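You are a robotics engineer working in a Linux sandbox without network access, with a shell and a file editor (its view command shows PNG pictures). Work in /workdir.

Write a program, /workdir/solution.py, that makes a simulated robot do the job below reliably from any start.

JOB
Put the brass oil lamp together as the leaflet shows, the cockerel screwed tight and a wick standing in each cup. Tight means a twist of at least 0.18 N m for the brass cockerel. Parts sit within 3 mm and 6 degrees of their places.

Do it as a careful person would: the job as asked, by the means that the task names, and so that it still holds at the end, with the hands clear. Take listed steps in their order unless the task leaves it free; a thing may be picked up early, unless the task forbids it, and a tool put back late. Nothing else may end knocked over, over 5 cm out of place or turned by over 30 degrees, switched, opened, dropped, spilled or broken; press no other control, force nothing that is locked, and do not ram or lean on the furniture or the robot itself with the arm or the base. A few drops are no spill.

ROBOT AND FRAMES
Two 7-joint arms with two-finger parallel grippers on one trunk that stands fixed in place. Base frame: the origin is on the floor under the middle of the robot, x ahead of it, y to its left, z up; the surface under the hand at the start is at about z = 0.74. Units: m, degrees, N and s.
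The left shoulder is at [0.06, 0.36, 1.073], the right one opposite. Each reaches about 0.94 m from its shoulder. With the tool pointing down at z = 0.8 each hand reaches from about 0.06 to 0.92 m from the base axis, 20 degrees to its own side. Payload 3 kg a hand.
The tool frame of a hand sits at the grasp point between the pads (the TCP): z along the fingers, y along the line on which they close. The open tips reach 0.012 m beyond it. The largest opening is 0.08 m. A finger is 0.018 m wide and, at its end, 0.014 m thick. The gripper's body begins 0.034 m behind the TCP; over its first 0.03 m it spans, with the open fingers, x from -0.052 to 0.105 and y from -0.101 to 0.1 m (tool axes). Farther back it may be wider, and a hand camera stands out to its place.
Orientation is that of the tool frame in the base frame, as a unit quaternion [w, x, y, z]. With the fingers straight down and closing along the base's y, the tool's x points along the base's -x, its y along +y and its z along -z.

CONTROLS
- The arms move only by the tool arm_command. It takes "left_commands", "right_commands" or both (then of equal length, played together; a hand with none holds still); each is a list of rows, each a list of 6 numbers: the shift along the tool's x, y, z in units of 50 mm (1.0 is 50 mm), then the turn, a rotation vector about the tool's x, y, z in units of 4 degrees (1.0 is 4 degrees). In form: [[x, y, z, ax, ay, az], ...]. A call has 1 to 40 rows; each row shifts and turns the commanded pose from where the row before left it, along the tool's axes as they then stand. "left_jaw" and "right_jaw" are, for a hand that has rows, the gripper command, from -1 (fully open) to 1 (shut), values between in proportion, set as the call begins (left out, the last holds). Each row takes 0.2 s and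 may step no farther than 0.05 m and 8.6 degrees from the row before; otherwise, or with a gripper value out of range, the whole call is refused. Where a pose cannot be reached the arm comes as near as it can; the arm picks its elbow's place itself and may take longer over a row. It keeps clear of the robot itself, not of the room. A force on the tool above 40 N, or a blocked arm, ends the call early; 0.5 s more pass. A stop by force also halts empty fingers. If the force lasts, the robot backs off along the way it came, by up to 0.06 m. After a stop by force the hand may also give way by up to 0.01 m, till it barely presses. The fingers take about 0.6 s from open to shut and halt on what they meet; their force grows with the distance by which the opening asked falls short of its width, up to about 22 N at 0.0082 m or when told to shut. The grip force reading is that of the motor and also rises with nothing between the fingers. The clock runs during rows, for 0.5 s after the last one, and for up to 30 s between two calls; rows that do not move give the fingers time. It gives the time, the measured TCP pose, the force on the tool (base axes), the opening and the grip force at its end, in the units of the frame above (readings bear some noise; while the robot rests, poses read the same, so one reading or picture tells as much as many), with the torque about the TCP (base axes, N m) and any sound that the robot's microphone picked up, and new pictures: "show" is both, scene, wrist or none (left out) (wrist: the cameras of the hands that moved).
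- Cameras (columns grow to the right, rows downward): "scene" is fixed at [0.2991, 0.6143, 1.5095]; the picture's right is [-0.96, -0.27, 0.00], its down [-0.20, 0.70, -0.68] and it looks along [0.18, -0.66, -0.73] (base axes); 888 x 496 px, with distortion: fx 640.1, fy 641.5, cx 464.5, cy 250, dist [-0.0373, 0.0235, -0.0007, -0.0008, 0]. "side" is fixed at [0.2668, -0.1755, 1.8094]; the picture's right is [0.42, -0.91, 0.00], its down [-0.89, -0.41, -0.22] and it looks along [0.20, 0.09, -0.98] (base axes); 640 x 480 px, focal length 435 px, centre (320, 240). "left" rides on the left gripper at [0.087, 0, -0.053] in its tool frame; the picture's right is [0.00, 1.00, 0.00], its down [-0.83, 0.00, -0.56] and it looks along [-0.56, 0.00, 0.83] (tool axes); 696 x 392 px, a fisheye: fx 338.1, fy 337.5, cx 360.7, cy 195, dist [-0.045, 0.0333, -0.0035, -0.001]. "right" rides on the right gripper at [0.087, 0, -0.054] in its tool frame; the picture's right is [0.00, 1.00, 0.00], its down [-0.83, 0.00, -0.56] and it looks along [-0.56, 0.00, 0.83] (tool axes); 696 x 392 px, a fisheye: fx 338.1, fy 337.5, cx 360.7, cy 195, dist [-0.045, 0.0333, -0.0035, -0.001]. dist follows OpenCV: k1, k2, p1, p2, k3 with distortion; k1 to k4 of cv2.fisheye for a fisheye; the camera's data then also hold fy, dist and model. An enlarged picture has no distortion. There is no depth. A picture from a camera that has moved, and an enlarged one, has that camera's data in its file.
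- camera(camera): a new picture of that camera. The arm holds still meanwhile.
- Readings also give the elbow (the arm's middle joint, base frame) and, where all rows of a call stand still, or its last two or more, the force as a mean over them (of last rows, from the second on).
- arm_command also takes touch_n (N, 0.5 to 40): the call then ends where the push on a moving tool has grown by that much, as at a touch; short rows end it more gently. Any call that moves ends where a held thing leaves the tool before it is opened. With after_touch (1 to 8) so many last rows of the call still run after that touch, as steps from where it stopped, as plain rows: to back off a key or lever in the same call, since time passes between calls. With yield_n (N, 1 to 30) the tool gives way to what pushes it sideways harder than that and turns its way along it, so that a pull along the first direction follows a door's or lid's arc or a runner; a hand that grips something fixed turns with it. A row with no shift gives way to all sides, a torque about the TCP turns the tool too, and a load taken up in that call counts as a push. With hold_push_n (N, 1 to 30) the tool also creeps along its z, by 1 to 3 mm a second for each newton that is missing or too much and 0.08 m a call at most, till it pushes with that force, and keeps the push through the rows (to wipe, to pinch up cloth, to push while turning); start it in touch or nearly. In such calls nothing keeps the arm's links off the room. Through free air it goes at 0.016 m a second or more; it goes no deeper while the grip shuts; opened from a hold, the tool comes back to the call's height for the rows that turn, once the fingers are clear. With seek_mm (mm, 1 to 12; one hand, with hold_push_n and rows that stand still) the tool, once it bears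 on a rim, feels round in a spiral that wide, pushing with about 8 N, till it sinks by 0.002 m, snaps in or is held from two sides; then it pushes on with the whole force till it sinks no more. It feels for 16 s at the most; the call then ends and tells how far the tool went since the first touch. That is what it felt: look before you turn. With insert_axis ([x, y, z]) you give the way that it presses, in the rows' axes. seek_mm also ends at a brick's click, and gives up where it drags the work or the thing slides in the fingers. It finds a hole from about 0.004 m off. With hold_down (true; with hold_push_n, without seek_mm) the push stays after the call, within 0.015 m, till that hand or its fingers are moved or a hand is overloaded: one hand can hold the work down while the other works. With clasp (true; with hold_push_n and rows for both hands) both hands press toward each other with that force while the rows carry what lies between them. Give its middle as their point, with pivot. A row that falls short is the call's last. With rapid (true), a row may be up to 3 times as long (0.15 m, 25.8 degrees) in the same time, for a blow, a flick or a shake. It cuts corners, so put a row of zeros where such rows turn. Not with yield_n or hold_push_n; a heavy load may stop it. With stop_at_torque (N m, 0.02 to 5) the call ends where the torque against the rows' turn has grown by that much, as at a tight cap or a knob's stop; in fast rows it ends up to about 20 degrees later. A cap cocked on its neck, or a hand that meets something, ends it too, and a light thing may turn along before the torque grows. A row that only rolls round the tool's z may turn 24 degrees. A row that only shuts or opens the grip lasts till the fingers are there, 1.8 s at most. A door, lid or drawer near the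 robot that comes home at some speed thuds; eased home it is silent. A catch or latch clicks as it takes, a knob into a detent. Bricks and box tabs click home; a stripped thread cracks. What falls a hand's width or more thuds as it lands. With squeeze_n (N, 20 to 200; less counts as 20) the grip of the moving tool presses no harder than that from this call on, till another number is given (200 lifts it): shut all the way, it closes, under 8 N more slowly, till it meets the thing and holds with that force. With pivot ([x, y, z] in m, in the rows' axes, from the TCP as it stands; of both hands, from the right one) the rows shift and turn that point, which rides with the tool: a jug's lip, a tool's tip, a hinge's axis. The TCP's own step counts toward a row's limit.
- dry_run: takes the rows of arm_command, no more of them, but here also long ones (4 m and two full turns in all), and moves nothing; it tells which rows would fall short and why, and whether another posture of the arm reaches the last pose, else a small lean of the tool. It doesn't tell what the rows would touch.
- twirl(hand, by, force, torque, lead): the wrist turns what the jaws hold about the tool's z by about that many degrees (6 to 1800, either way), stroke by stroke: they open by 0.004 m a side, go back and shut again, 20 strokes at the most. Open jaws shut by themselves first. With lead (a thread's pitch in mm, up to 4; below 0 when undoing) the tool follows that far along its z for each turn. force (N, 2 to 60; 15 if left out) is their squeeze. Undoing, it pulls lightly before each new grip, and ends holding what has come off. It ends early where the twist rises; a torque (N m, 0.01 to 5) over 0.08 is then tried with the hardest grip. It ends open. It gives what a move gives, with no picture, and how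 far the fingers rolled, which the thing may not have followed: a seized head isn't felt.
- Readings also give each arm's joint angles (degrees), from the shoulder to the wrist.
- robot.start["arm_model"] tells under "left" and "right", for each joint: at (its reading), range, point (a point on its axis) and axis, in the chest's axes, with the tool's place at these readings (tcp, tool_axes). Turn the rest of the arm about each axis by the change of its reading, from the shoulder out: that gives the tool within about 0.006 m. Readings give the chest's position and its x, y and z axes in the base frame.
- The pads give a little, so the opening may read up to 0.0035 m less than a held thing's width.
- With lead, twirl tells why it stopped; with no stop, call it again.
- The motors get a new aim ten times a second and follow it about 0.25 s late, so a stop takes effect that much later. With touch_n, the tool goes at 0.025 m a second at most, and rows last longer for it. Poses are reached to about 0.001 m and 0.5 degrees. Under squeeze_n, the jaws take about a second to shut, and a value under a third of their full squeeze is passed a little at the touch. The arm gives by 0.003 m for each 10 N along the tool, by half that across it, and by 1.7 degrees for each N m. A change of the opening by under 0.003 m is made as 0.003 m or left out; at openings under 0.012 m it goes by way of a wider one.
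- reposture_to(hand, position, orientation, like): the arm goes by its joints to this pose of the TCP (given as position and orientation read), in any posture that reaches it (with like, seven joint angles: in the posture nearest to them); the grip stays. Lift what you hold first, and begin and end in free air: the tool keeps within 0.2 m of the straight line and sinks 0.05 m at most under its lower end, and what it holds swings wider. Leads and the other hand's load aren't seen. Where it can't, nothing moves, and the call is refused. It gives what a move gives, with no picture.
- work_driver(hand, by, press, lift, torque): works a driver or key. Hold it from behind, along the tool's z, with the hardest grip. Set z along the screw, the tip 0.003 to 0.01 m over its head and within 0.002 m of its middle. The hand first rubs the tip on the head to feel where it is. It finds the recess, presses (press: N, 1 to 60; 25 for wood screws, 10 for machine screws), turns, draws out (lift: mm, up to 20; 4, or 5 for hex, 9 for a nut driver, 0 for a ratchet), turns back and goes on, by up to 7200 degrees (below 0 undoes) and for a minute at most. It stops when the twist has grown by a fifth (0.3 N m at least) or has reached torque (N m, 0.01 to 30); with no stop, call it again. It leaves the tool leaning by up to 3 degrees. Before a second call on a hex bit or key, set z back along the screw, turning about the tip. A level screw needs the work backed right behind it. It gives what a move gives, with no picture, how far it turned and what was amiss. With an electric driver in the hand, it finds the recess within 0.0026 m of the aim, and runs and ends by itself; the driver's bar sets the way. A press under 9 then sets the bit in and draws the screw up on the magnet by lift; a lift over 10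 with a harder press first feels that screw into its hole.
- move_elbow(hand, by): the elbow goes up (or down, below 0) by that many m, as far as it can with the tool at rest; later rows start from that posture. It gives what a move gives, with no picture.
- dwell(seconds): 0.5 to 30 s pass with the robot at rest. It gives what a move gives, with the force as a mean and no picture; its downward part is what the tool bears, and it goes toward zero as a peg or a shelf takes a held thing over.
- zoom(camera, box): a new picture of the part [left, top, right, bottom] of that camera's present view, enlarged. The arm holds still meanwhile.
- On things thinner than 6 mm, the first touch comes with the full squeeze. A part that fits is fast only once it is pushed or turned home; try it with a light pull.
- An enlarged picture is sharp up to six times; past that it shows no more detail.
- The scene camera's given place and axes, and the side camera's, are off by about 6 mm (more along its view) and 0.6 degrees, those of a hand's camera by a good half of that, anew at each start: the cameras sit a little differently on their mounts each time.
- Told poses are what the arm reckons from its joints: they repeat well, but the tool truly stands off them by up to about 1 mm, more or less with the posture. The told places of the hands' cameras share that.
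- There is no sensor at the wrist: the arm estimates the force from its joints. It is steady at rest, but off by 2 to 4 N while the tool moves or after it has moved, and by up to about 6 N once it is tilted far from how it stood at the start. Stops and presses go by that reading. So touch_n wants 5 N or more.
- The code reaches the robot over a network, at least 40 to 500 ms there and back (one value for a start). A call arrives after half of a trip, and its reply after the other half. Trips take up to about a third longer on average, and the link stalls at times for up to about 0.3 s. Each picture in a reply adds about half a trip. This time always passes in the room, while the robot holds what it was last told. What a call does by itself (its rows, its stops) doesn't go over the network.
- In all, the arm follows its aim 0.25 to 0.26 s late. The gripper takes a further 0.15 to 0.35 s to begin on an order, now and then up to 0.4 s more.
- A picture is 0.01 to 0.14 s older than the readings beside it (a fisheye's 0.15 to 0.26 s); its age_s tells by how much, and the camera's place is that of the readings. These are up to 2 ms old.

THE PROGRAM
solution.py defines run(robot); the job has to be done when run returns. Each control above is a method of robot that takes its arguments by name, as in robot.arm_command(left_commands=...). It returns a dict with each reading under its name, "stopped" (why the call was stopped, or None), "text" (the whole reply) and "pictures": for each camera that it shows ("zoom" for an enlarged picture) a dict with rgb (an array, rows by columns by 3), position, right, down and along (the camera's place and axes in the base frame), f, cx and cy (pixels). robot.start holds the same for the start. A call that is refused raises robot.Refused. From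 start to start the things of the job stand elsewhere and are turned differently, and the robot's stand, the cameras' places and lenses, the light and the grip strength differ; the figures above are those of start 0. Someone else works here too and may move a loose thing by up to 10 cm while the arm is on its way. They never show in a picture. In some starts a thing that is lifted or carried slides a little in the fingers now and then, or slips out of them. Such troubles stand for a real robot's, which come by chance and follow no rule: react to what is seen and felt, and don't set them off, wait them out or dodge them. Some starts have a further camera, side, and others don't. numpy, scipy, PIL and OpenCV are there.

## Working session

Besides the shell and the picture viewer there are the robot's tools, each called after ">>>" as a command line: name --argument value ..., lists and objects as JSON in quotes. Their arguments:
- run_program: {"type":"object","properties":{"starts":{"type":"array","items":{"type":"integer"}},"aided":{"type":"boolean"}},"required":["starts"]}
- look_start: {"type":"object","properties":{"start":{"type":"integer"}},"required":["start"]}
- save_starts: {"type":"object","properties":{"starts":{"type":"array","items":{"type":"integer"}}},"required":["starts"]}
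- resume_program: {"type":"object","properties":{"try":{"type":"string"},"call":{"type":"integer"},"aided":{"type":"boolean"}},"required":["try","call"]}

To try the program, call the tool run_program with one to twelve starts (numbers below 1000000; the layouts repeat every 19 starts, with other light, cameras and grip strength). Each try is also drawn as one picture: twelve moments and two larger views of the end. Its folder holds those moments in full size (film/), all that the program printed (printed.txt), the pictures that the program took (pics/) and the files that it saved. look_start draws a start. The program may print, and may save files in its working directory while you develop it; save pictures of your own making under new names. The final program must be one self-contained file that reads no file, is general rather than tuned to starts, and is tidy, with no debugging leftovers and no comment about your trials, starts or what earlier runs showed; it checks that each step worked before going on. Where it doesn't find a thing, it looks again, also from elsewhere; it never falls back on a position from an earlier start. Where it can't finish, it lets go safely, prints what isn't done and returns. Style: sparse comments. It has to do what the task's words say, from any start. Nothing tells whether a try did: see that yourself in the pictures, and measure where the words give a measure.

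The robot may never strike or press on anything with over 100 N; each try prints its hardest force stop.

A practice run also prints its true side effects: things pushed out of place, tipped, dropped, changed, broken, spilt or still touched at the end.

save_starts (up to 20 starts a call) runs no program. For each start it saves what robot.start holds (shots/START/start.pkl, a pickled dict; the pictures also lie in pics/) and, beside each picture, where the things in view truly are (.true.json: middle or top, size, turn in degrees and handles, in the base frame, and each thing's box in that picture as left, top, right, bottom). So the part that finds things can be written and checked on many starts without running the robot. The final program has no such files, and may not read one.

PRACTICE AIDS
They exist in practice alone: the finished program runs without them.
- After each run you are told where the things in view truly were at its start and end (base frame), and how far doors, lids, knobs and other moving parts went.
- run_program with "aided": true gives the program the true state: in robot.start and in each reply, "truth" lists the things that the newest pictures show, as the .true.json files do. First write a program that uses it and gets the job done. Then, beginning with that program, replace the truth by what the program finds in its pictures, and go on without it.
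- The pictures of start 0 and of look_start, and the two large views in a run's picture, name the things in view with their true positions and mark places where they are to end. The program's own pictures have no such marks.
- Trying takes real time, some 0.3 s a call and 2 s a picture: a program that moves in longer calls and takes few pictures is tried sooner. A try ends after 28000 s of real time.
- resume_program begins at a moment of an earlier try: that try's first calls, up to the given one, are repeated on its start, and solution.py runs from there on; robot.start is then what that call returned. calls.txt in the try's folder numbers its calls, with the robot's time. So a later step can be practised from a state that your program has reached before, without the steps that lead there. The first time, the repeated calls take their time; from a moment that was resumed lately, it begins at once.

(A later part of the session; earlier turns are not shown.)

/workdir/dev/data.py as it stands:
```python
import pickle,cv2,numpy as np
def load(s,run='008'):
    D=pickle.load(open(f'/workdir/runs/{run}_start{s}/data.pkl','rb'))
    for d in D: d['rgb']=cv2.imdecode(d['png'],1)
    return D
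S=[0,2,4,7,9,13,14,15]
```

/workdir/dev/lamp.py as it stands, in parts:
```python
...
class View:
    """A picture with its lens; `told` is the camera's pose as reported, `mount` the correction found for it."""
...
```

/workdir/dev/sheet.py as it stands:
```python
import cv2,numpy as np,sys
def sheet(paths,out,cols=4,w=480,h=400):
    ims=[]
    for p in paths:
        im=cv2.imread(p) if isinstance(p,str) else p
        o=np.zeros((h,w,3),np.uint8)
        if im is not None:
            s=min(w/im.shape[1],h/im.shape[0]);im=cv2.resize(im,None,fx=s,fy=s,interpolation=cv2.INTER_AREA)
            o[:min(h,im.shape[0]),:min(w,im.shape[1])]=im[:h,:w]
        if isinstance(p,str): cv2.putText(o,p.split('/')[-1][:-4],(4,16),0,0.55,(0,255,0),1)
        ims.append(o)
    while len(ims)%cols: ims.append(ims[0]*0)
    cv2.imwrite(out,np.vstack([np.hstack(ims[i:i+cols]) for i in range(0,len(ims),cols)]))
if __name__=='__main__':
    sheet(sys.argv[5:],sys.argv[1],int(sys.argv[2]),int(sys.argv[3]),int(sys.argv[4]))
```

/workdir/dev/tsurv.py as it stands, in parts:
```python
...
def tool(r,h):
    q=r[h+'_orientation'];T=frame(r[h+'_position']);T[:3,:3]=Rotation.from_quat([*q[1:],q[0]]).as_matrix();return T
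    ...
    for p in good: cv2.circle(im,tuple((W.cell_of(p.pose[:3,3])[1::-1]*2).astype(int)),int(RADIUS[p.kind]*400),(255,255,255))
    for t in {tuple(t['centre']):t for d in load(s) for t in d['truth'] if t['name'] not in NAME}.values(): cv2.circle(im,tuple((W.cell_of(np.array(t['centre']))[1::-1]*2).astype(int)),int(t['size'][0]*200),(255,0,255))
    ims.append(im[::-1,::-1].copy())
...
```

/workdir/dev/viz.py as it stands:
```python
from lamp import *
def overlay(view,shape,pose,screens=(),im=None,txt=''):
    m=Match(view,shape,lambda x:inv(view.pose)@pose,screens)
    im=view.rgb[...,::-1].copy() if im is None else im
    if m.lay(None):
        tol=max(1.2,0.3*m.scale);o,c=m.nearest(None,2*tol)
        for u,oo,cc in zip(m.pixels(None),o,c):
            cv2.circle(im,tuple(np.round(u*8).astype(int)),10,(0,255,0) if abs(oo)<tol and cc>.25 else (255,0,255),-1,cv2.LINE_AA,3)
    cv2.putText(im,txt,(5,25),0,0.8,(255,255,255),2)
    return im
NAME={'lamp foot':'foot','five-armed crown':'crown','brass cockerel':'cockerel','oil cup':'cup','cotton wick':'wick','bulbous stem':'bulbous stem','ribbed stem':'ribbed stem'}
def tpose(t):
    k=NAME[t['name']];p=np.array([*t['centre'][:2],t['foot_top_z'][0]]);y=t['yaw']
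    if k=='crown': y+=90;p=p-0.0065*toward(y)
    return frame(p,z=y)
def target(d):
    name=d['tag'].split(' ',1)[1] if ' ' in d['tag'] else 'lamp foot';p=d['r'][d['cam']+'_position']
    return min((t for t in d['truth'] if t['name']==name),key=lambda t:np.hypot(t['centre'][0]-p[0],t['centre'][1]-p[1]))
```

View /workdir/dev/a.jpg

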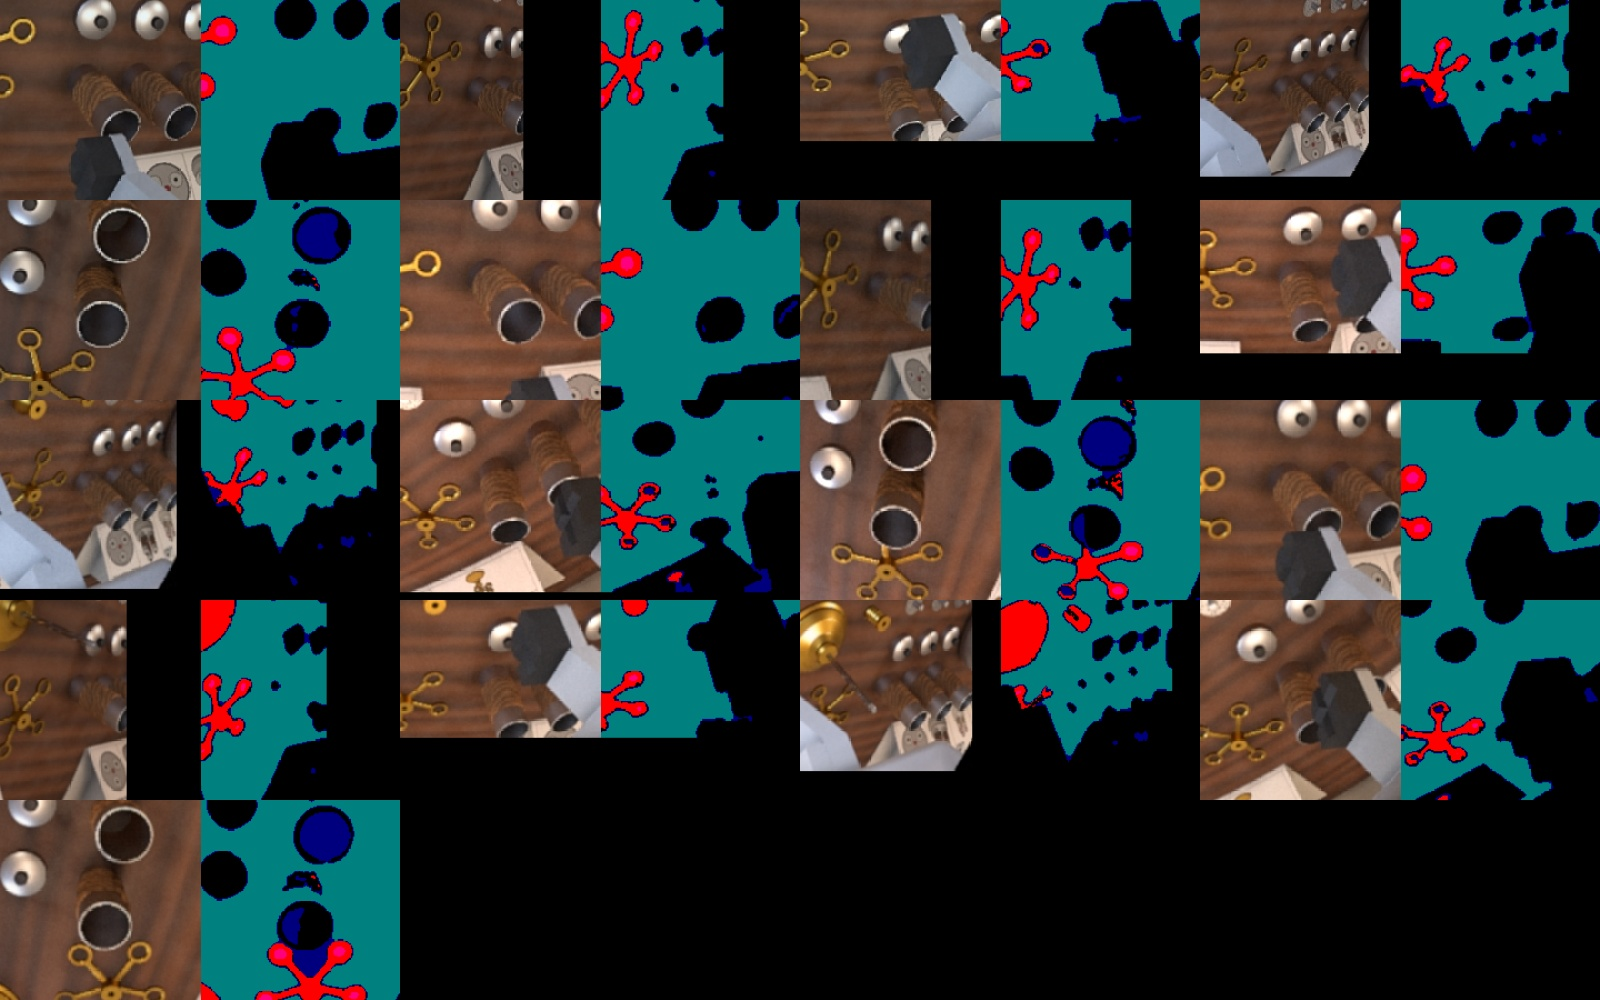

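```bash
cd /workdir/dev; sed -i "s/if t\['name'\] not in NAME}.values()/if t['name'] not in NAME and 'size' in t}.values()/" tsurv.py; python tsurv.py | cut -c1-8,215-330
```

```text
0 15 15 ic:0.60/262 3.3
1.7
2 15 15 
1.6
4 15 15 
1.5
7 15 15 
1.4
9 15 15 
1.4
13 15 15
1.5
14 15 15
1.4
15 15 15
1.4
```

View /workdir/dev/a.jpg

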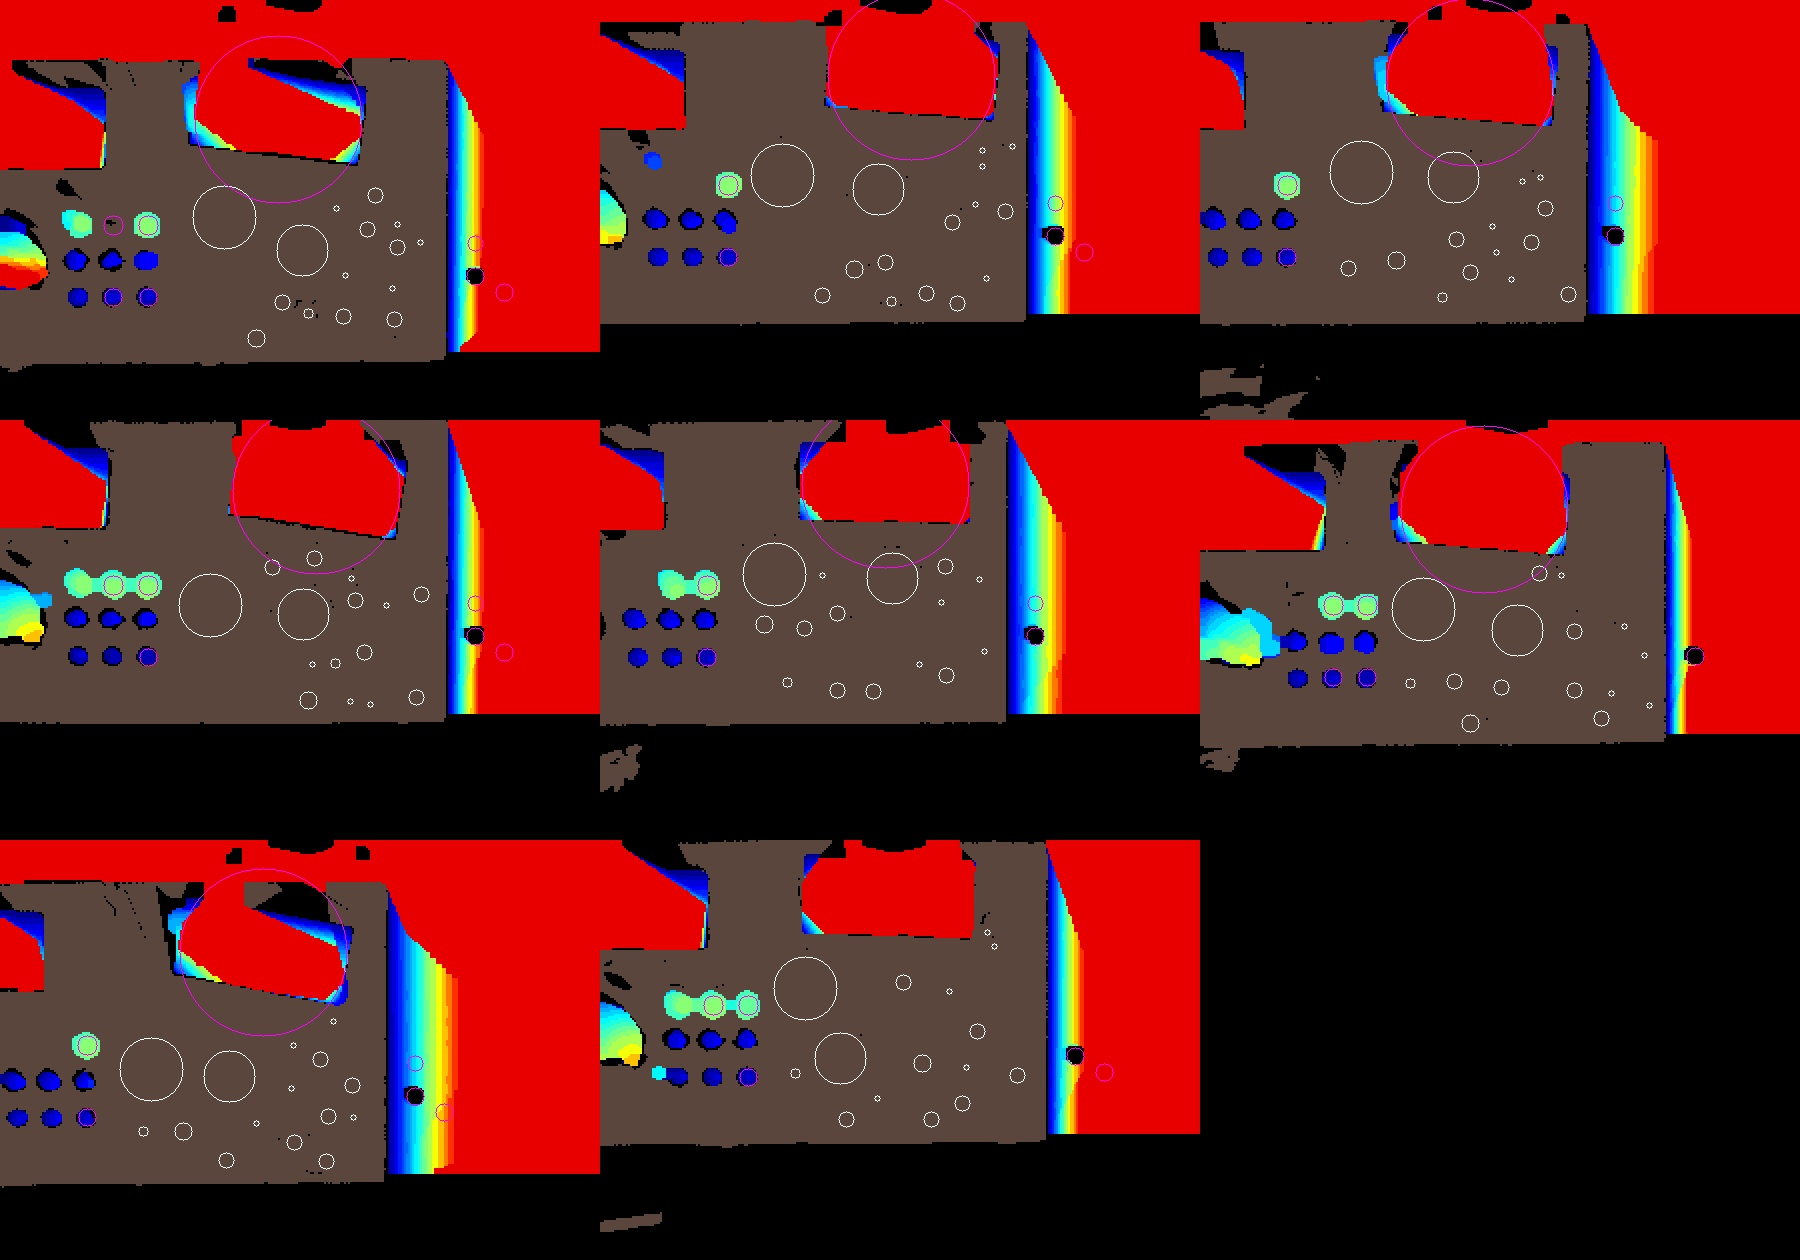

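```bash
cd /workdir/dev
cat > t1.py <<'E'
from tsurv import *
D=load(0)
for d in D[2:40:2]:
    if d['cam'] not in HANDS: continue
    v=View(d);c=inv(tool(d['r'],d['cam']))@v.told
    print(d['tag'][:14],d['cam'],d['rgb'].shape,np.round(c[:3,3],4),np.round(c[:3,2],3),np.round(c[:3,0],3),round(d['f']),d['cx'],d['cy'],d.get('model'))
print(D[-1].keys(),D[-1]['r'].keys())
st=pickle.load(open('/workdir/shots/0/start.pkl','rb'));print(st.keys());print(st['arm_model']['left'])
E
python t1.py; tail -3 ../runs/008_start0/printed.txt | cut -c1-900
```

```text
start left (392, 696, 3) [ 0.0866 -0.0007 -0.0534] [-0.564  0.002  0.826] [ 0.001  1.    -0.002] 338 360.7 195.0 fisheye
survey left (392, 696, 3) [ 0.0865 -0.0006 -0.0528] [-0.564  0.001  0.826] [ 0.  1. -0.] 338 360.7 195.0 fisheye
survey left (392, 696, 3) [ 0.0867 -0.0006 -0.053 ] [-0.565  0.001  0.825] [ 0.     1.    -0.001] 338 360.7 195.0 fisheye
survey left (392, 696, 3) [ 0.0862 -0.0002 -0.0531] [-0.562  0.001  0.827] [ 0.     1.    -0.002] 338 360.7 195.0 fisheye
survey left (392, 696, 3) [ 0.0864  0.0001 -0.0536] [-0.56   0.001  0.828] [ 0.     1.    -0.001] 338 360.7 195.0 fisheye
calib left (696, 696, 3) [ 0.0872 -0.0003 -0.053 ] [-0.563  0.     0.827] [-0.     1.    -0.001] 908 352.1 620.0 None
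calib left (696, 696, 3) [ 0.0863  0.0002 -0.0527] [-0.562  0.001  0.827] [0.002 1.    0.   ] 916 350.3 618.1 None
hover bulbous  left (392, 696, 3) [ 0.0863 -0.0006 -0.053 ] [-0.563  0.002  0.826] [ 0.001  1.    -0.002] 338 360.7 195.0 fisheye
hover five-arm left (392, 696, 3) [ 0.0866 -0.0007 -0.0532] [-0.562  0.001  0.827] [ 0.002  1.    -0.   ] 338 360.7 195.0 fisheye
hover ribbed s left (392, 696, 3) [ 0.0867 -0.0003 -0.0534] [-0.564  0.002  0.826] [ 0.     1.    -0.002] 338 360.7 195.0 fisheye
hover brass co left (392, 696, 3) [ 0.0863 -0.0003 -0.0534] [-0.564  0.002  0.826] [ 0.     1.    -0.002] 338 360.7 195.0 fisheye
calib right (696, 696, 3) [ 0.086  -0.0005 -0.054 ] [-0.561  0.001  0.828] [-0.001  1.    -0.002] 906 350.3 614.3 None
calib right (696, 696, 3) [ 0.0868  0.0005 -0.0533] [-0.563 -0.002  0.826] [-0.002  1.     0.001] 910 348.7 618.2 None
hover oil cup right (392, 696, 3) [ 0.0867 -0.0006 -0.0535] [-0.563  0.     0.826] [ 0.  1. -0.] 338 360.7 195.0 fisheye
hover cotton w right (392, 696, 3) [ 0.0866 -0.0007 -0.0533] [-0.563  0.002  0.827] [ 0.001  1.    -0.001] 338 360.7 195.0 fisheye
dict_keys(['position', 'right', 'down', 'along', 'f', 'cx', 'cy', 'age_s', 'png', 'tag', 'cam', 'truth', 'r', 'rgb']) dict_keys(['left_position', 'left_orientation', 'left_ft_force', 'left_moment', 'left_finger_gap', 'left_grip_force', 'left_joint angles', 'left_elbow', 'right_position', 'right_orientation', 'right_ft_force', 'right_moment', 'right_finger_gap', 'right_grip_force', 'right_joint angles', 'right_elbow', "right joints allow a turn about the tool's z of"])
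dict_keys(['stopped', 'text', 'time', 'left_position', 'left_orientation', 'left_ft_force', 'left_moment', 'left_finger_gap', 'left_grip_force', 'left_joint angles', 'left_elbow', 'right_position', 'right_orientation', 'right_ft_force', 'right_moment', 'right_finger_gap', 'right_grip_force', 'right_joint angles', 'right_elbow', 'chest position', 'chest axes', 'pictures', 'arm_model'])
{'at': [29.51, -5.6, 4.54, 128.48, 0.54, 57.21, 33.74], 'range': [[-164.0, 164.0], [-99.0, 99.0], [-164.0, 164.0], [6.0, 174.0], [-164.0, 164.0], [-33.0, 179.0], [-209.0, 119.0]], 'point': [[0.06, 0.36, 0.0], [0.06, 0.36, 0.0], [0.0331, 0.3752, 0.3145], [0.1012, 0.3292, 0.3225], [0.4061, 0.1246, 0.1833], [0.4061, 0.1246, 0.1833], [0.4791, 0.0758, 0.0761]], 'axis': [[0.0, 0.0, -1.0], [0.4926, 0.8703, 0.0], [0.085, -0.0481, -0.9952], [0.5595, 0.8288, 0.0077], [-0.6983, 0.4664, 0.5431], [0.5553, 0.8316, -0.0002], [0.0016, -0.0008, 1.0]], 'slides': [False, False, False, False, False, False, False], 'tcp': [0.479, 0.0759, -0.0239], 'tool_axes': [[-1.0, -0.0002, 0.0016], [-0.0002, 1.0, 0.0008], [-0.0016, 0.0008, -1.0]]}
{'stopped': None, 'text': 'left hand would fall short: row 1, 2 (row 1: the arm is stretched; short by 0.041 m and 0.0 degrees; no clear posture reaches the last pose from here)', 'left hand would fall short': 'row 1, 2 (row 1: the arm is stretched; short by 0.041 m and 0.0 degrees; no clear posture reaches the last pose from here)', 'truth': [{'name': 'lamp foot', 'centre': [0.524, -0.005, 0.831], 'size': [0.132, 0.132, 0.182], 'yaw': 175.0, 'tilt': 0, 'foot_top_z': [0.74, 0.922]}, {'name': 'bulbous stem', 'centre': [0.392, 0.044, 0.768], 'size': [0.044, 0.042, 0.056], 'yaw': 140.0, 'tilt': 0, 'foot_top_z': [0.74, 0.796]}, {'name': 'five-armed crown', 'centre': [0.599, 0.192, 0.751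], 'size': [0.156, 0.151, 0.022], 'yaw': 74.0, 'tilt': 0, 'foot_top_z': [0.74, 0.762]}, {'name': 'ribbed stem', 'centre': [0.366, -0.02, 0.761], 'size': [0.027, 0.025, 0.042], 'yaw': 21.0, 'tilt': 0, 'foot_top
{'stopped': None, 'text': 'every row is in reach', 'every row is in reach': '', 'truth': [{'name': 'lamp foot', 'centre': [0.524, -0.005, 0.831], 'size': [0.132, 0.132, 0.182], 'yaw': 175.0, 'tilt': 0, 'foot_top_z': [0.74, 0.922]}, {'name': 'bulbous stem', 'centre': [0.392, 0.044, 0.768], 'size': [0.044, 0.042, 0.056], 'yaw': 140.0, 'tilt': 0, 'foot_top_z': [0.74, 0.796]}, {'name': 'five-armed crown', 'centre': [0.599, 0.192, 0.751], 'size': [0.156, 0.151, 0.022], 'yaw': 74.0, 'tilt': 0, 'foot_top_z': [0.74, 0.762]}, {'name': 'ribbed stem', 'centre': [0.366, -0.02, 0.761], 'size': [0.027, 0.025, 0.042], 'yaw': 21.0, 'tilt': 0, 'foot_top_z': [0.74, 0.782]}, {'name': 'oil cup', 'centre': [0.659, -0.188, 0.751], 'size': [0.044, 0.044, 0.022], 'yaw': 59.0, 'tilt': 0, 'foot_top_z': [0.74, 0.762]}, {'name': 'cotton wick', 'centre': [0.626, -0.089, 0.757], 'size': [0.018, 0.018, 0.034], 'yaw': 
{'stopped': None, 'text': 'every row is in reach', 'every row is in reach': '', 'truth': [{'name': 'lamp foot', 'centre': [0.524, -0.005, 0.831], 'size': [0.132, 0.132, 0.182], 'yaw': 175.0, 'tilt': 0, 'foot_top_z': [0.74, 0.922]}, {'name': 'bulbous stem', 'centre': [0.392, 0.044, 0.768], 'size': [0.044, 0.042, 0.056], 'yaw': 140.0, 'tilt': 0, 'foot_top_z': [0.74, 0.796]}, {'name': 'five-armed crown', 'centre': [0.599, 0.192, 0.751], 'size': [0.156, 0.151, 0.022], 'yaw': 74.0, 'tilt': 0, 'foot_top_z': [0.74, 0.762]}, {'name': 'ribbed stem', 'centre': [0.366, -0.02, 0.761], 'size': [0.027, 0.025, 0.042], 'yaw': 21.0, 'tilt': 0, 'foot_top_z': [0.74, 0.782]}, {'name': 'oil cup', 'centre':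 [0.659, -0.188, 0.751], 'size': [0.044, 0.044, 0.022], 'yaw': 59.0, 'tilt': 0, 'foot_top_z': [0.74, 0.762]}, {'name': 'cotton wick', 'centre': [0.626, -0.089, 0.757], 'size': [0.018, 0.018, 0.034], 'yaw': 
```

```bash
cd /workdir; for r in 005 006; do echo == $r; sed -n '/^def run/,$p' runs/${r}_start0/solution.py | cut -c1-220; done; echo; cut -c1-230 runs/005_start0/printed.txt | head -40; echo; cut -c1-200 runs/006_start0/printed.txt | head -50
```

```text
== 005
def run(robot):
    b=B(robot);h='left'
    def pick(P,zg,R,g,name):
        P=list(P)
        b.move(h,P+[1.02],R,jaw=1-g/0.04,tag=name)
        b.move(h,P+[zg+0.04],R)
        b.move(h,P+[zg],R,step=0.01)
        b.jaw(h,0)
    def where(n):
        T=b.robot.camera(camera='side')['truth']+b.robot.camera(camera='scene')['truth']
        return [t for t in T if t['name']==n][0]['centre'][:2]
    F=[0.524,-0.005]
    for name,zg,g,zrel in [('bulbous stem',0.798,0.05,0.891),('five-armed crown',0.763,0.045,0.891),('ribbed stem',0.779,0.045,0.9075)]:
        P=where(name)
        if 'crown' in name: P=[P[0]+0.0063,P[1]-0.002]
        pick(P,zg,down(0),g,name)
        b.move(h,P+[1.02]);b.move(h,F+[1.02])
        z0=0.922+zg-0.74
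        b.move(h,F+[z0+0.004])
        r=b.move(h,F+[z0-0.008],step=0.002,touch_n=6)
        if r['stopped']:
            r=b.cmd(h,[[0]*6]*2,hold_push_n=8,seek_mm=4);b.sync(h)
        r=b.move(h,F+[zrel],step=0.005,touch_n=10)
        r=b.jaw(h,g)
        b.move(h,F+[1.02])
    name='brass cockerel';P=where(name);zg=0.792
    pick(P,zg,down(-74),0.03,name)
    b.move(h,P+[1.02]);b.move(h,F+[1.02],down(45))
    z0=0.922+zg-0.74
    b.move(h,F+[z0+0.004],show='wrist')
    b.zoom('pre_cock',h,F+[0.935],0.04)
    r=b.move(h,F+[z0-0.012],step=0.001,touch_n=6)
    b.truth([name,'lamp foot'])
    print('SCREW')
    for k in range(22):
        r=b.cmd(h,[[0,0,0,0,0,2.5]]*18,hold_push_n=5,stop_at_torque=0.3,tag='turn')
        b.sync(h);b.truth([name,'lamp foot'])
        if r['stopped'] and 'torque' in r['stopped']: print(r['text']);break
        b.jaw(h,0.07)
        b.cmd(h,[[0,0,0,0,0,-5]]*9+[[0]*6],tag='back')
        b.jaw(h,0)
    b.cmd(h,[[0]*6]*3)
    b.jaw(h,0.07);b.sync(h)
    b.move(h,F+[1.04])
    b.truth([name,'lamp foot'])
    b.save()
== 006
def run(robot):
    b=B(robot);h='left';F=[0.524,-0.005];name='brass cockerel'
    def rep(h,tag=''):
        r=b.r;R=rmat(r[h+'_orientation']);print(tag[:8],r['time'],r[h+'_position'],'yaw %.1f'%np.degrees(np.arctan2(-R[1,0],-R[0,0])),'F',r[h+'_ft_force'],'M',r[h+'_moment'],'gap',r[h+'_finger_gap'],(r['stopped'] or '')[
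    b.rep=rep
    b.move(h,F+[0.9665],down(45),step=0.002)
    z=0.9665
    for k in range(16):
        z-=0.000625
        r=b.cmd(h,[[0,0,0.000625/18/0.05,0,0,2.5]]*18+[[0]*6],stop_at_torque=0.2,tag='turn')
        b.aim[h]=(np.array(F+[z]),down(45-180))
        if k%3==0 or k>8:b.truth([name])
        if r['stopped']: print(r['text']);b.sync(h);break
        b.jaw(h,0.07)
        b.cmd(h,[[0,0,0,0,0,-5]]*9+[[0]*6],tag='back');b.aim[h]=(np.array(F+[z]),down(45))
        b.jaw(h,0)
    b.cmd(h,[[0]*6]*3,tag='rest');b.truth([name,'lamp foot','five-armed crown'])
    for k in range(10):
        b.cmd(h,[[0,0,0,0,0,0.25]]*3+[[0]*6]*2,tag='+3deg');b.truth([name,'lamp foot'])
    b.jaw(h,0.07);b.sync(h)
    b.move(h,F+[1.04])
    b.truth([name,'lamp foot'])

bulbous stem[0.392 0.044 1.02 ] left 2.4 [0.3917, 0.044, 1.0204] [0.0, -0.001, 1.0, 0.0] F [1.8, -0.2, -1.8] M [0.05, 0.18, 0.04] gap 0.05 0.0 None []
[0.392 0.044 0.838] left 4.4 [0.3917, 0.0439, 0.838] [-0.001, 0.0, 1.0, 0.001] F [0.0, -0.2, -1.7] M [-0.02, 0.04, 0.02] gap 0.05 0.2 None []
[0.392 0.044 0.798] left 6.6 [0.3919, 0.0437, 0.7981] [-0.001, 0.0, 1.0, 0.001] F [0.4, 0.9, 0.4] M [-0.12, -0.04, 0.02] gap 0.05 0.0 None []
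jaw left 8.4 [0.392, 0.0438, 0.7983] [-0.001, 0.0, 1.0, 0.001] F [0.3, 1.2, 0.5] M [-0.13, -0.07, 0.01] gap 0.0265 22.1 None ['left_mean force', 'right_mean force']
[0.392 0.044 1.02 ] left 10.7 [0.3916, 0.0441, 1.0196] [-0.001, 0.0, 1.0, 0.001] F [0.8, 0.0, -4.1] M [-0.16, 0.05, -0.03] gap 0.0265 22.5 None []
[ 0.524 -0.005  1.02 ] left 12.5 [0.5246, -0.0049, 1.0198] [-0.001, 0.0, 1.0, 0.001] F [0.5, 0.5, -3.4] M [-0.22, 0.03, -0.14] gap 0.0265 22.2 None []
[ 0.524 -0.005  0.984] left 13.8 [0.5238, -0.0046, 0.9837] [-0.001, 0.0, 1.0, 0.001] F [1.5, 0.2, -3.5] M [-0.11, 0.13, 0.06] gap 0.0265 22.5 None []
[ 0.524 -0.005  0.972] left 16.2 [0.5237, -0.0048, 0.9719] [-0.001, 0.0, 1.0, 0.001] F [1.1, 0.5, -2.0] M [-0.23, -0.02, 0.12] gap 0.0265 21.8 None []
[ 0.524 -0.005  0.891] left 20.6 [0.5239, -0.0051, 0.8905] [-0.001, 0.0, 1.0, 0.001] F [1.2, 0.6, -2.3] M [-0.2, 0.05, 0.08] gap 0.0265 21.9 None []
jaw left 22.1 [0.524, -0.0052, 0.8908] [-0.001, 0.0, 1.0, 0.0] F [1.1, 0.2, -0.6] M [-0.16, 0.07, 0.02] gap 0.0495 0.0 None ['left_mean force', 'right_mean force']
[ 0.524 -0.005  1.02 ] left 23.9 [0.5242, -0.0052, 1.0195] [-0.001, 0.0, 1.0, 0.001] F [-0.1, 0.8, -0.3] M [-0.27, -0.19, -0.04] gap 0.0495 0.1 None []
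five-armed crown[0.6053 0.19   1.02  ] left 27.1 [0.6048, 0.1907, 1.0199] [-0.001, 0.0, 1.0, 0.0] F [1.4, -0.7, -1.8] M [0.04, -0.03, -0.09] gap 0.0445 0.0 None []
[0.6053 0.19   0.803 ] left 29.3 [0.6049, 0.1904, 0.8023] [-0.001, 0.0, 1.0, 0.0] F [0.2, 0.7, -1.3] M [-0.23, -0.22, 0.03] gap 0.0445 0.0 None []
[0.6053 0.19   0.763 ] left 31.3 [0.605, 0.1904, 0.7623] [-0.001, 0.0, 1.0, 0.0] F [-0.2, 1.5, 0.7] M [-0.17, -0.08, 0.21] gap 0.0445 0.1 None []
jaw left 33.2 [0.605, 0.1904, 0.7624] [-0.001, -0.002, 1.0, 0.0] F [-0.6, 1.5, 1.1] M [-0.07, -0.09, 0.28] gap 0.0266 22.1 None ['left_mean force', 'right_mean force']
[0.6053 0.19   1.02  ] left 35.6 [0.605, 0.1898, 1.0192] [-0.001, -0.001, 1.0, 0.001] F [0.8, 1.4, -5.2] M [-0.16, -0.05, -0.08] gap 0.0265 21.7 None []
[ 0.524 -0.005  1.02 ] left 37.8 [0.5237, -0.0052, 1.0189] [-0.001, 0.0, 1.0, 0.001] F [0.9, 1.0, -4.9] M [-0.09, 0.19, 0.0] gap 0.0265 21.7 None []
[ 0.524 -0.005  0.949] left 39.3 [0.5242, -0.0052, 0.9485] [-0.001, -0.001, 1.0, 0.001] F [0.9, 2.2, -4.1] M [-0.32, 0.21, 0.04] gap 0.0265 21.1 None []
[ 0.524 -0.005  0.937] left 41.7 [0.5243, -0.0051, 0.9361] [-0.001, -0.001, 1.0, 0.001] F [0.5, 0.9, -1.8] M [-0.22, 0.11, 0.07] gap 0.0265 21.9 None []
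[ 0.524 -0.005  0.891] left 44.7 [0.524, -0.0048, 0.8902] [-0.001, -0.001, 1.0, 0.001] F [-0.6, 1.1, -2.4] M [-0.1, -0.1, 0.12] gap 0.0265 21.5 None []
jaw left 46.1 [0.5241, -0.0048, 0.8903] [-0.001, -0.001, 1.0, 0.001] F [-0.3, 1.4, -1.3] M [-0.17, 0.03, 0.1] gap 0.0445 0.1 None ['left_mean force', 'right_mean force']
[ 0.524 -0.005  1.02 ] left 48.0 [0.5242, -0.0049, 1.0192] [-0.001, -0.001, 1.0, 0.001] F [1.2, 0.1, -3.6] M [-0.18, 0.16, -0.05] gap 0.0445 0.1 None []
ribbed stem[ 0.366 -0.02   1.02 ] left 50.8 [0.3654, -0.0201, 1.0189] [0.0, -0.001, 1.0, 0.001] F [0.1, 1.2, -2.6] M [-0.13, -0.07, -0.12] gap 0.0445 0.0 None []
[ 0.366 -0.02   0.819] left 53.0 [0.3661, -0.0202, 0.8175] [-0.001, -0.001, 1.0, 0.001] F [-0.1, 0.6, 0.0] M [-0.13, -0.16, -0.09] gap 0.0445 0.0 None []
[ 0.366 -0.02   0.779] left 55.0 [0.366, -0.0198, 0.7777] [-0.001, -0.001, 1.0, 0.001] F [0.6, 0.9, 0.0] M [-0.04, 0.1, 0.09] gap 0.0445 0.0 None []
jaw left 56.4 [0.3659, -0.0197, 0.7778] [-0.001, -0.001, 1.0, 0.002] F [0.7, 0.9, 0.0] M [-0.02, 0.1, 0.06] gap 0.0264 21.9 None ['left_mean force', 'right_mean force']
[ 0.366 -0.02   1.02 ] left 58.9 [0.3656, -0.0198, 1.0185] [-0.001, -0.001, 1.0, 0.002] F [1.7, 0.8, -4.0] M [-0.2, 0.11, -0.13] gap 0.0264 22.7 None []
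[ 0.524 -0.005  1.02 ] left 60.7 [0.5239, -0.0046, 1.0187] [-0.001, -0.001, 1.0, 0.001] F [1.4, 0.9, -4.0] M [-0.26, 0.14, -0.01] gap 0.0264 22.1 None []
[ 0.524 -0.005  0.965] left 62.1 [0.5235, -0.005, 0.9639] [-0.001, -0.001, 1.0, 0.001] F [1.5, 0.2, -2.4] M [-0.15, 0.07, 0.04] gap 0.0264 22.2 None []
[ 0.524 -0.005  0.953] left 64.5 [0.5239, -0.0054, 0.9519] [-0.001, -0.001, 1.0, 0.001] F [0.6, 1.5, -1.5] M [-0.28, 0.0, 0.09] gap 0.0264 21.9 None []
[ 0.524  -0.005   0.9075] left 67.6 [0.5243, -0.0044, 0.9055] [-0.001, -0.001, 1.0, 0.001] F [0.4, 0.4, -1.7] M [-0.23, 0.07, 0.1] gap 0.0264 22.4 None []
jaw left 69.0 [0.5244, -0.0044, 0.9055] [-0.001, -0.001, 1.0, 0.001] F [0.4, 0.4, -0.5] M [-0.24, 0.06, 0.1] gap 0.0454 0.2 None ['left_mean force', 'right_mean force']
[ 0.524 -0.005  1.02 ] left 70.6 [0.5237, -0.0051, 1.019] [0.001, 0.0, 1.0, 0.0] F [0.1, 0.3, -2.6] M [-0.13, -0.12, 0.1] gap 0.0454 0.1 None []
brass cockerel[0.305 0.11  1.02 ] left 74.6 [0.3053, 0.1105, 1.0176] [0.002, 0.602, 0.799, 0.001] F [0.4, 0.4, -1.1] M [-0.11, -0.02, 0.05] gap 0.0304 0.0 None []
[0.305 0.11  0.832] left 76.6 [0.3043, 0.1106, 0.8307] [0.001, 0.602, 0.799, 0.001] F [0.4, 1.1, -0.2] M [-0.22, -0.15, 0.0] gap 0.0304 0.1 None []
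[0.305 0.11  0.792] left 78.6 [0.3052, 0.1103, 0.7907] [0.001, 0.602, 0.799, 0.001] F [0.1, 1.0, 0.3] M [-0.22, -0.11, 0.01] gap 0.0304 0.0 None []
jaw left 80.0 [0.3052, 0.1104, 0.7907] [0.0, 0.602, 0.799, 0.001] F [0.3, 0.9, 0.3] M [-0.18, -0.07, 0.01] gap 0.0079 22.0 None ['left_mean force', 'right_mean force']
[0.305 0.11  1.02 ] left 82.3 [0.3045, 0.11, 1.0181] [0.0, 0.601, 0.799, 0.001] F [2.2, 0.6, -3.8] M [-0.1, 0.17, -0.13] gap 0.0079 21.8 None []
[ 0.524 -0.005  1.02 ] left 86.2 [0.5241, -0.0051, 1.0186] [0.002, -0.381, 0.925, -0.001] F [-0.2, 0.7, -3.1] M [-0.06, -0.02, -0.14] gap 0.0079 22.1 None []
[ 0.524 -0.005  0.978] left 87.7 [0.5242, -0.0049, 0.9765] [0.002, -0.381, 0.925, 0.0] F [1.6, -0.1, -1.8] M [-0.03, 0.14, 0.05] gap 0.0079 22.2 None []

[ 0.524  93.0 [0.5228, -0.0053, 0.9678] yaw 45.2 F [-3.7, 1.2, 2.9] M [-0.1, 0.23, 0.09] gap 0.0079 
turn 97.6 [0.5239, -0.0043, 0.9674] yaw -134.7 F [0.7, 1.5, -0.7] M [-0.32, -0.12, 0.04] gap 0.0079 
   T brass cockerel [0.524, -0.005, 0.951] -135.0 0 [0.917, 0.985] {}
jaw 99.9 [0.5239, -0.0043, 0.9674] yaw -134.7 F [0.5, 1.6, -0.5] M [-0.3, -0.11, 0.07] gap 0.0703 
back 102.8 [0.524, -0.0043, 0.9673] yaw 45.3 F [-0.3, -0.5, -0.5] M [-0.03, -0.19, -0.12] gap 0.0703 
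jaw 104.6 [0.524, -0.0042, 0.9672] yaw 45.1 F [-0.6, 0.1, -0.4] M [-0.03, -0.13, -0.12] gap 0.0079 
turn 111.6 [0.5231, -0.0055, 0.9666] yaw -135.0 F [-2.4, 0.3, -1.0] M [-0.07, -0.09, -0.07] gap 0.0079 
jaw 113.4 [0.5242, -0.0048, 0.9669] yaw -134.8 F [0.0, 0.5, -1.5] M [-0.04, -0.21, -0.11] gap 0.0698 
back 116.2 [0.5235, -0.0046, 0.9671] yaw 45.3 F [1.2, 0.6, -1.8] M [-0.07, 0.25, -0.16] gap 0.0698 
jaw 118.4 [0.5241, -0.0041, 0.9671] yaw 45.2 F [0.9, 2.5, -1.2] M [-0.05, 0.17, -0.16] gap 0.0079 
turn 125.0 [0.5229, -0.0055, 0.9666] yaw -135.1 F [-3.2, -2.2, -0.4] M [-0.07, 0.09, -0.1] gap 0.0079 
jaw 127.0 [0.5231, -0.0053, 0.9666] yaw -135.3 F [1.6, 0.6, -0.3] M [-0.03, 0.11, -0.09] gap 0.0703 
back 129.8 [0.5241, -0.0049, 0.9668] yaw 45.3 F [0.1, 0.9, -1.6] M [-0.06, -0.04, -0.16] gap 0.0703 
jaw 131.6 [0.5238, -0.0046, 0.9666] yaw 45.0 F [-1.0, 2.0, -1.2] M [-0.04, 0.01, -0.17] gap 0.0079 
turn 137.1 [0.5232, -0.0054, 0.9662] yaw -96.0 F [1.1, 1.0, -1.3] M [-0.17, 0.19, 0.05] gap 0.0079 stopped in row 16 (left hand): the torque grew by the amount asked; the commanded pose is now the mea
   T brass cockerel [0.524, -0.005, 0.949] 84.0 0 [0.915, 0.983] {}
time: 137.1
left_position: [0.5232, -0.0054, 0.9662]
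left_orientation: [-0.002, 0.743, 0.669, 0.0]
left_ft_force: [1.1, 1.0, -1.3]
left_moment: [-0.17, 0.19, 0.05]
left_finger_gap: 0.0079
left_grip_force: 21.2
left_joint angles: [11.1, 15.9, 28.5, 116.1, -9.9, 50.4, -51.0]
left_elbow: [0.206, 0.291, 1.357]
right_position: [0.4538, -0.4159, 0.9937]
right_orientation: [0.0, -0.001, 1.0, 0.0]
right_ft_force: [-0.3, 0.0, 0.1]
right_moment: [0.04, 0.11, 0.0]
right_finger_gap: 0.08
right_grip_force: 0.1
right_joint angles: [-10.3, -19.9, 2.2, 152.2, 1.0, 47.7, -9.0]
right_elbow: [0.0309, -0.352, 1.398]
left joints allow a turn about the tool's z of: [180.0, -170.0]
chest position: [0.0002, 0.0, 1.073]
chest axes: [[1.0, 0.0, 0.0], [0.0, 1.0, -0.0001], [0.0, 0.0001, 1.0]]
stopped in row 16 (left hand): the torque grew by the amount asked; the commanded pose is now the measured one
rest 139.0 [0.5232, -0.0054, 0.9662] yaw -96.0 F [1.4, 0.8, -1.4] M [-0.17, 0.15, 0.04] gap 0.0079 
   T lamp foot [0.524, -0.005, 0.831] 175.0 0 [0.74, 0.922] {}
   T five-armed crown [0.518, -0.003, 0.857] 72.0 0 [0.846, 0.868] {}
   T brass cockerel [0.524, -0.005, 0.949] 84.0 0 [0.915, 0.983] {}
+3deg 141.3 [0.5232, -0.0054, 0.9662] yaw -99.3 F [1.3, 0.6, -1.2] M [-0.18, 0.2, -0.1] gap 0.0079 
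   T lamp foot [0.524, -0.005, 0.831] 175.0 0 [0.74, 0.922] {}
   T brass cockerel [0.524, -0.005, 0.949] 81.0 0 [0.915, 0.983] {}
+3deg 143.8 [0.5232, -0.0054, 0.9662] yaw -101.9 F [1.3, 0.1, -1.6] M [-0.15, 0.21, -0.04] gap 0.0079 
   T lamp foot [0.524, -0.005, 0.831] 175.0 0 [0.74, 0.922] {}
   T brass cockerel [0.524, -0.005, 0.949] 78.0 0 [0.915, 0.983] {}
+3deg 146.0 [0.5231, -0.0054, 0.9662] yaw -105.3 F [1.3, 0.7, -2.4] M [-0.24, 0.15, -0.11] gap 0.0079 
   T lamp foot [0.524, -0.005, 0.831] 175.0 0 [0.74, 0.922] {}
   T brass cockerel [0.524, -0.005, 0.949] 75.0 0 [0.915, 0.983] {}
```

```bash
cd /workdir; grep -v '^jaw\|^back' runs/007_start0/printed.txt | cut -c1-190 | head -60
```

```text
[ 0.524  93.0 [0.5228, -0.0054, 0.9679] yaw 45.2 F [-3.7, 0.9, 2.9] M [-0.11, 0.27, 0.09] gap 0.0079 22.3  []
turn 97.6 [0.5239, -0.0043, 0.9675] yaw -134.8 F [0.8, 1.3, -0.8] M [-0.3, -0.14, 0.03] gap 0.0079 21.7  []
turn 109.1 [0.5231, -0.0054, 0.9661] yaw -135.3 F [-1.6, 0.9, -1.6] M [-0.27, 0.1, 0.04] gap 0.0079 21.6  []
turn 121.7 [0.5229, -0.0052, 0.9665] yaw -135.0 F [-3.1, -0.8, -0.9] M [-0.05, 0.08, 0.03] gap 0.0079 22.3  []
turn 133.4 [0.523, -0.0053, 0.966] yaw -135.3 F [-3.2, 1.1, -1.1] M [-0.25, -0.08, 0.0] gap 0.0079 21.2  []
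turn 144.9 [0.523, -0.0053, 0.9662] yaw -135.0 F [-2.1, -1.5, -1.3] M [-0.04, 0.03, -0.01] gap 0.0079 22.0  []
turn 156.1 [0.5228, -0.0056, 0.9665] yaw -135.3 F [-2.2, -1.1, -1.2] M [0.03, 0.02, -0.17] gap 0.0079 21.8  []
turn 167.2 [0.5231, -0.0053, 0.9666] yaw -135.1 F [-1.2, 1.4, -1.3] M [-0.21, 0.17, -0.07] gap 0.0079 21.7  []
turn 178.1 [0.5231, -0.0055, 0.9659] yaw -135.2 F [-2.0, 1.1, -0.7] M [-0.31, 0.11, -0.13] gap 0.0079 22.2  []
turn 189.1 [0.5231, -0.0054, 0.9665] yaw -135.2 F [-2.2, 0.5, -1.1] M [-0.11, 0.03, -0.07] gap 0.0079 21.4  []
turn 199.7 [0.5231, -0.0054, 0.9664] yaw -135.0 F [-0.6, 1.0, -1.4] M [-0.2, 0.07, -0.11] gap 0.0079 22.1  []
turn 210.9 [0.5232, -0.0054, 0.9662] yaw -135.1 F [-1.3, 1.6, -1.0] M [-0.28, 0.04, -0.14] gap 0.0079 21.9  []
turn 221.5 [0.5235, -0.005, 0.966] yaw -135.1 F [-1.8, 2.1, -0.8] M [-0.15, 0.1, -0.07] gap 0.0079 22.2  []
turn 229.3 [0.5242, -0.0047, 0.9673] yaw 17.2 F [1.6, 2.2, -0.9] M [-0.13, 0.02, -0.22] gap 0.0079 22.4 stopped in row 4 (left hand): the torque grew by the amount asked; the commanded pose 
time: 229.3
left_position: [0.5242, -0.0047, 0.9673]
left_orientation: [0.0, -0.15, 0.989, 0.001]
left_ft_force: [1.6, 2.2, -0.9]
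left_moment: [-0.13, 0.02, -0.22]
left_finger_gap: 0.0079
left_grip_force: 22.4
left_joint angles: [23.8, 14.4, 15.0, 116.3, -4.9, 49.9, 58.8]
left_elbow: [0.1941, 0.278, 1.359]
right_position: [0.4538, -0.4159, 0.9936]
right_orientation: [0.0, -0.001, 1.0, 0.0]
right_ft_force: [0.4, 0.4, -0.6]
right_moment: [-0.05, 0.26, 0.02]
right_finger_gap: 0.08
right_grip_force: 0.1
right_joint angles: [-10.3, -19.9, 2.2, 152.2, 1.0, 47.7, -9.0]
right_elbow: [0.0309, -0.352, 1.398]
left joints allow a turn about the tool's z of: [300.0, -60.0]
chest position: [0.0001, -0.0001, 1.073]
chest axes: [[1.0, 0.0, 0.0], [0.0, 1.0, 0.0], [0.0, 0.0, 1.0]]
stopped in row 4 (left hand): the torque grew by the amount asked; the commanded pose is now the measured one
rest 230.7 [0.5242, -0.0047, 0.9673] yaw 17.4 F [1.1, 1.8, -0.8] M [-0.12, 0.03, -0.1] gap 0.0079 22.2  []
   T lamp foot [0.524, -0.005, 0.831] 175.0 0 [0.74, 0.922] {}
   T five-armed crown [0.518, -0.003, 0.857] 72.0 0 [0.846, 0.868] {}
   T brass cockerel [0.523, -0.005, 0.944] 17.0 0 [0.91, 0.978] {}
rest 234.0 [0.5242, -0.0047, 0.9673] yaw 17.2 F [1.1, 2.0, -0.8] M [-0.14, 0.03, -0.04] gap 0.0199 0.1  []
+3deg 237.2 [0.5243, -0.0047, 0.9673] yaw 15.1 F [0.4, 1.4, -0.6] M [-0.15, -0.05, 0.29] gap 0.008 21.6  []
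+3deg 239.1 [0.5243, -0.0047, 0.9673] yaw 12.1 F [1.2, 1.0, -1.0] M [-0.15, 0.01, 0.23] gap 0.0082 22.0  []
   T lamp foot [0.524, -0.005, 0.831] 175.0 0 [0.74, 0.922] {}
   T five-armed crown [0.518, -0.003, 0.857] 72.0 0 [0.846, 0.868] {}
   T brass cockerel [0.523, -0.005, 0.944] 14.0 0 [0.91, 0.978] {}
+3deg 241.3 [0.5244, -0.0047, 0.9673] yaw 8.9 F [1.2, 1.0, -1.1] M [-0.07, -0.01, 0.24] gap 0.0087 22.3  []
+3deg 243.1 [0.5245, -0.0047, 0.9673] yaw 6.1 F [0.9, 1.3, -0.9] M [-0.16, 0.08, 0.23] gap 0.0094 22.2  []
   T lamp foot [0.524, -0.005, 0.831] 175.0 0 [0.74, 0.922] {}
   T five-armed crown [0.518, -0.003, 0.857] 72.0 0 [0.846, 0.868] {}
   T brass cockerel [0.523, -0.005, 0.944] 11.0 0 [0.91, 0.978] {}
+3deg 245.4 [0.5246, -0.0047, 0.9673] yaw 3.1 F [0.9, 0.9, -0.8] M [-0.08, -0.04, 0.34] gap 0.0101 22.0  []
+3deg 247.2 [0.5247, -0.0047, 0.9673] yaw 0.2 F [3.3, 0.5, -0.8] M [-0.01, -0.03, 0.36] gap 0.0108 21.8  []
   T lamp foot [0.524, -0.005, 0.831] 175.0 0 [0.74, 0.922] {}
   T five-armed crown [0.518, -0.003, 0.857] 72.0 0 [0.846, 0.868] {}
   T brass cockerel [0.523, -0.005, 0.944] 10.0 0 [0.91, 0.978] {}
+3deg 249.5 [0.5246, -0.0047, 0.9673] yaw -2.6 F [0.6, 0.3, -1.1] M [0.01, -0.09, 0.39] gap 0.0115 21.9  []
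+3deg 251.3 [0.5246, -0.0047, 0.9673] yaw -5.6 F [3.6, 0.1, -1.4] M [0.03, -0.03, 0.37] gap 0.0122 21.9  []
   T lamp foot [0.524, -0.005, 0.831] 175.0 0 [0.74, 0.922] {}
   T five-armed crown [0.518, -0.003, 0.857] 72.0 0 [0.846, 0.868] {}
   T brass cockerel [0.523, -0.005, 0.944] 8.0 0 [0.91, 0.978] {}
```

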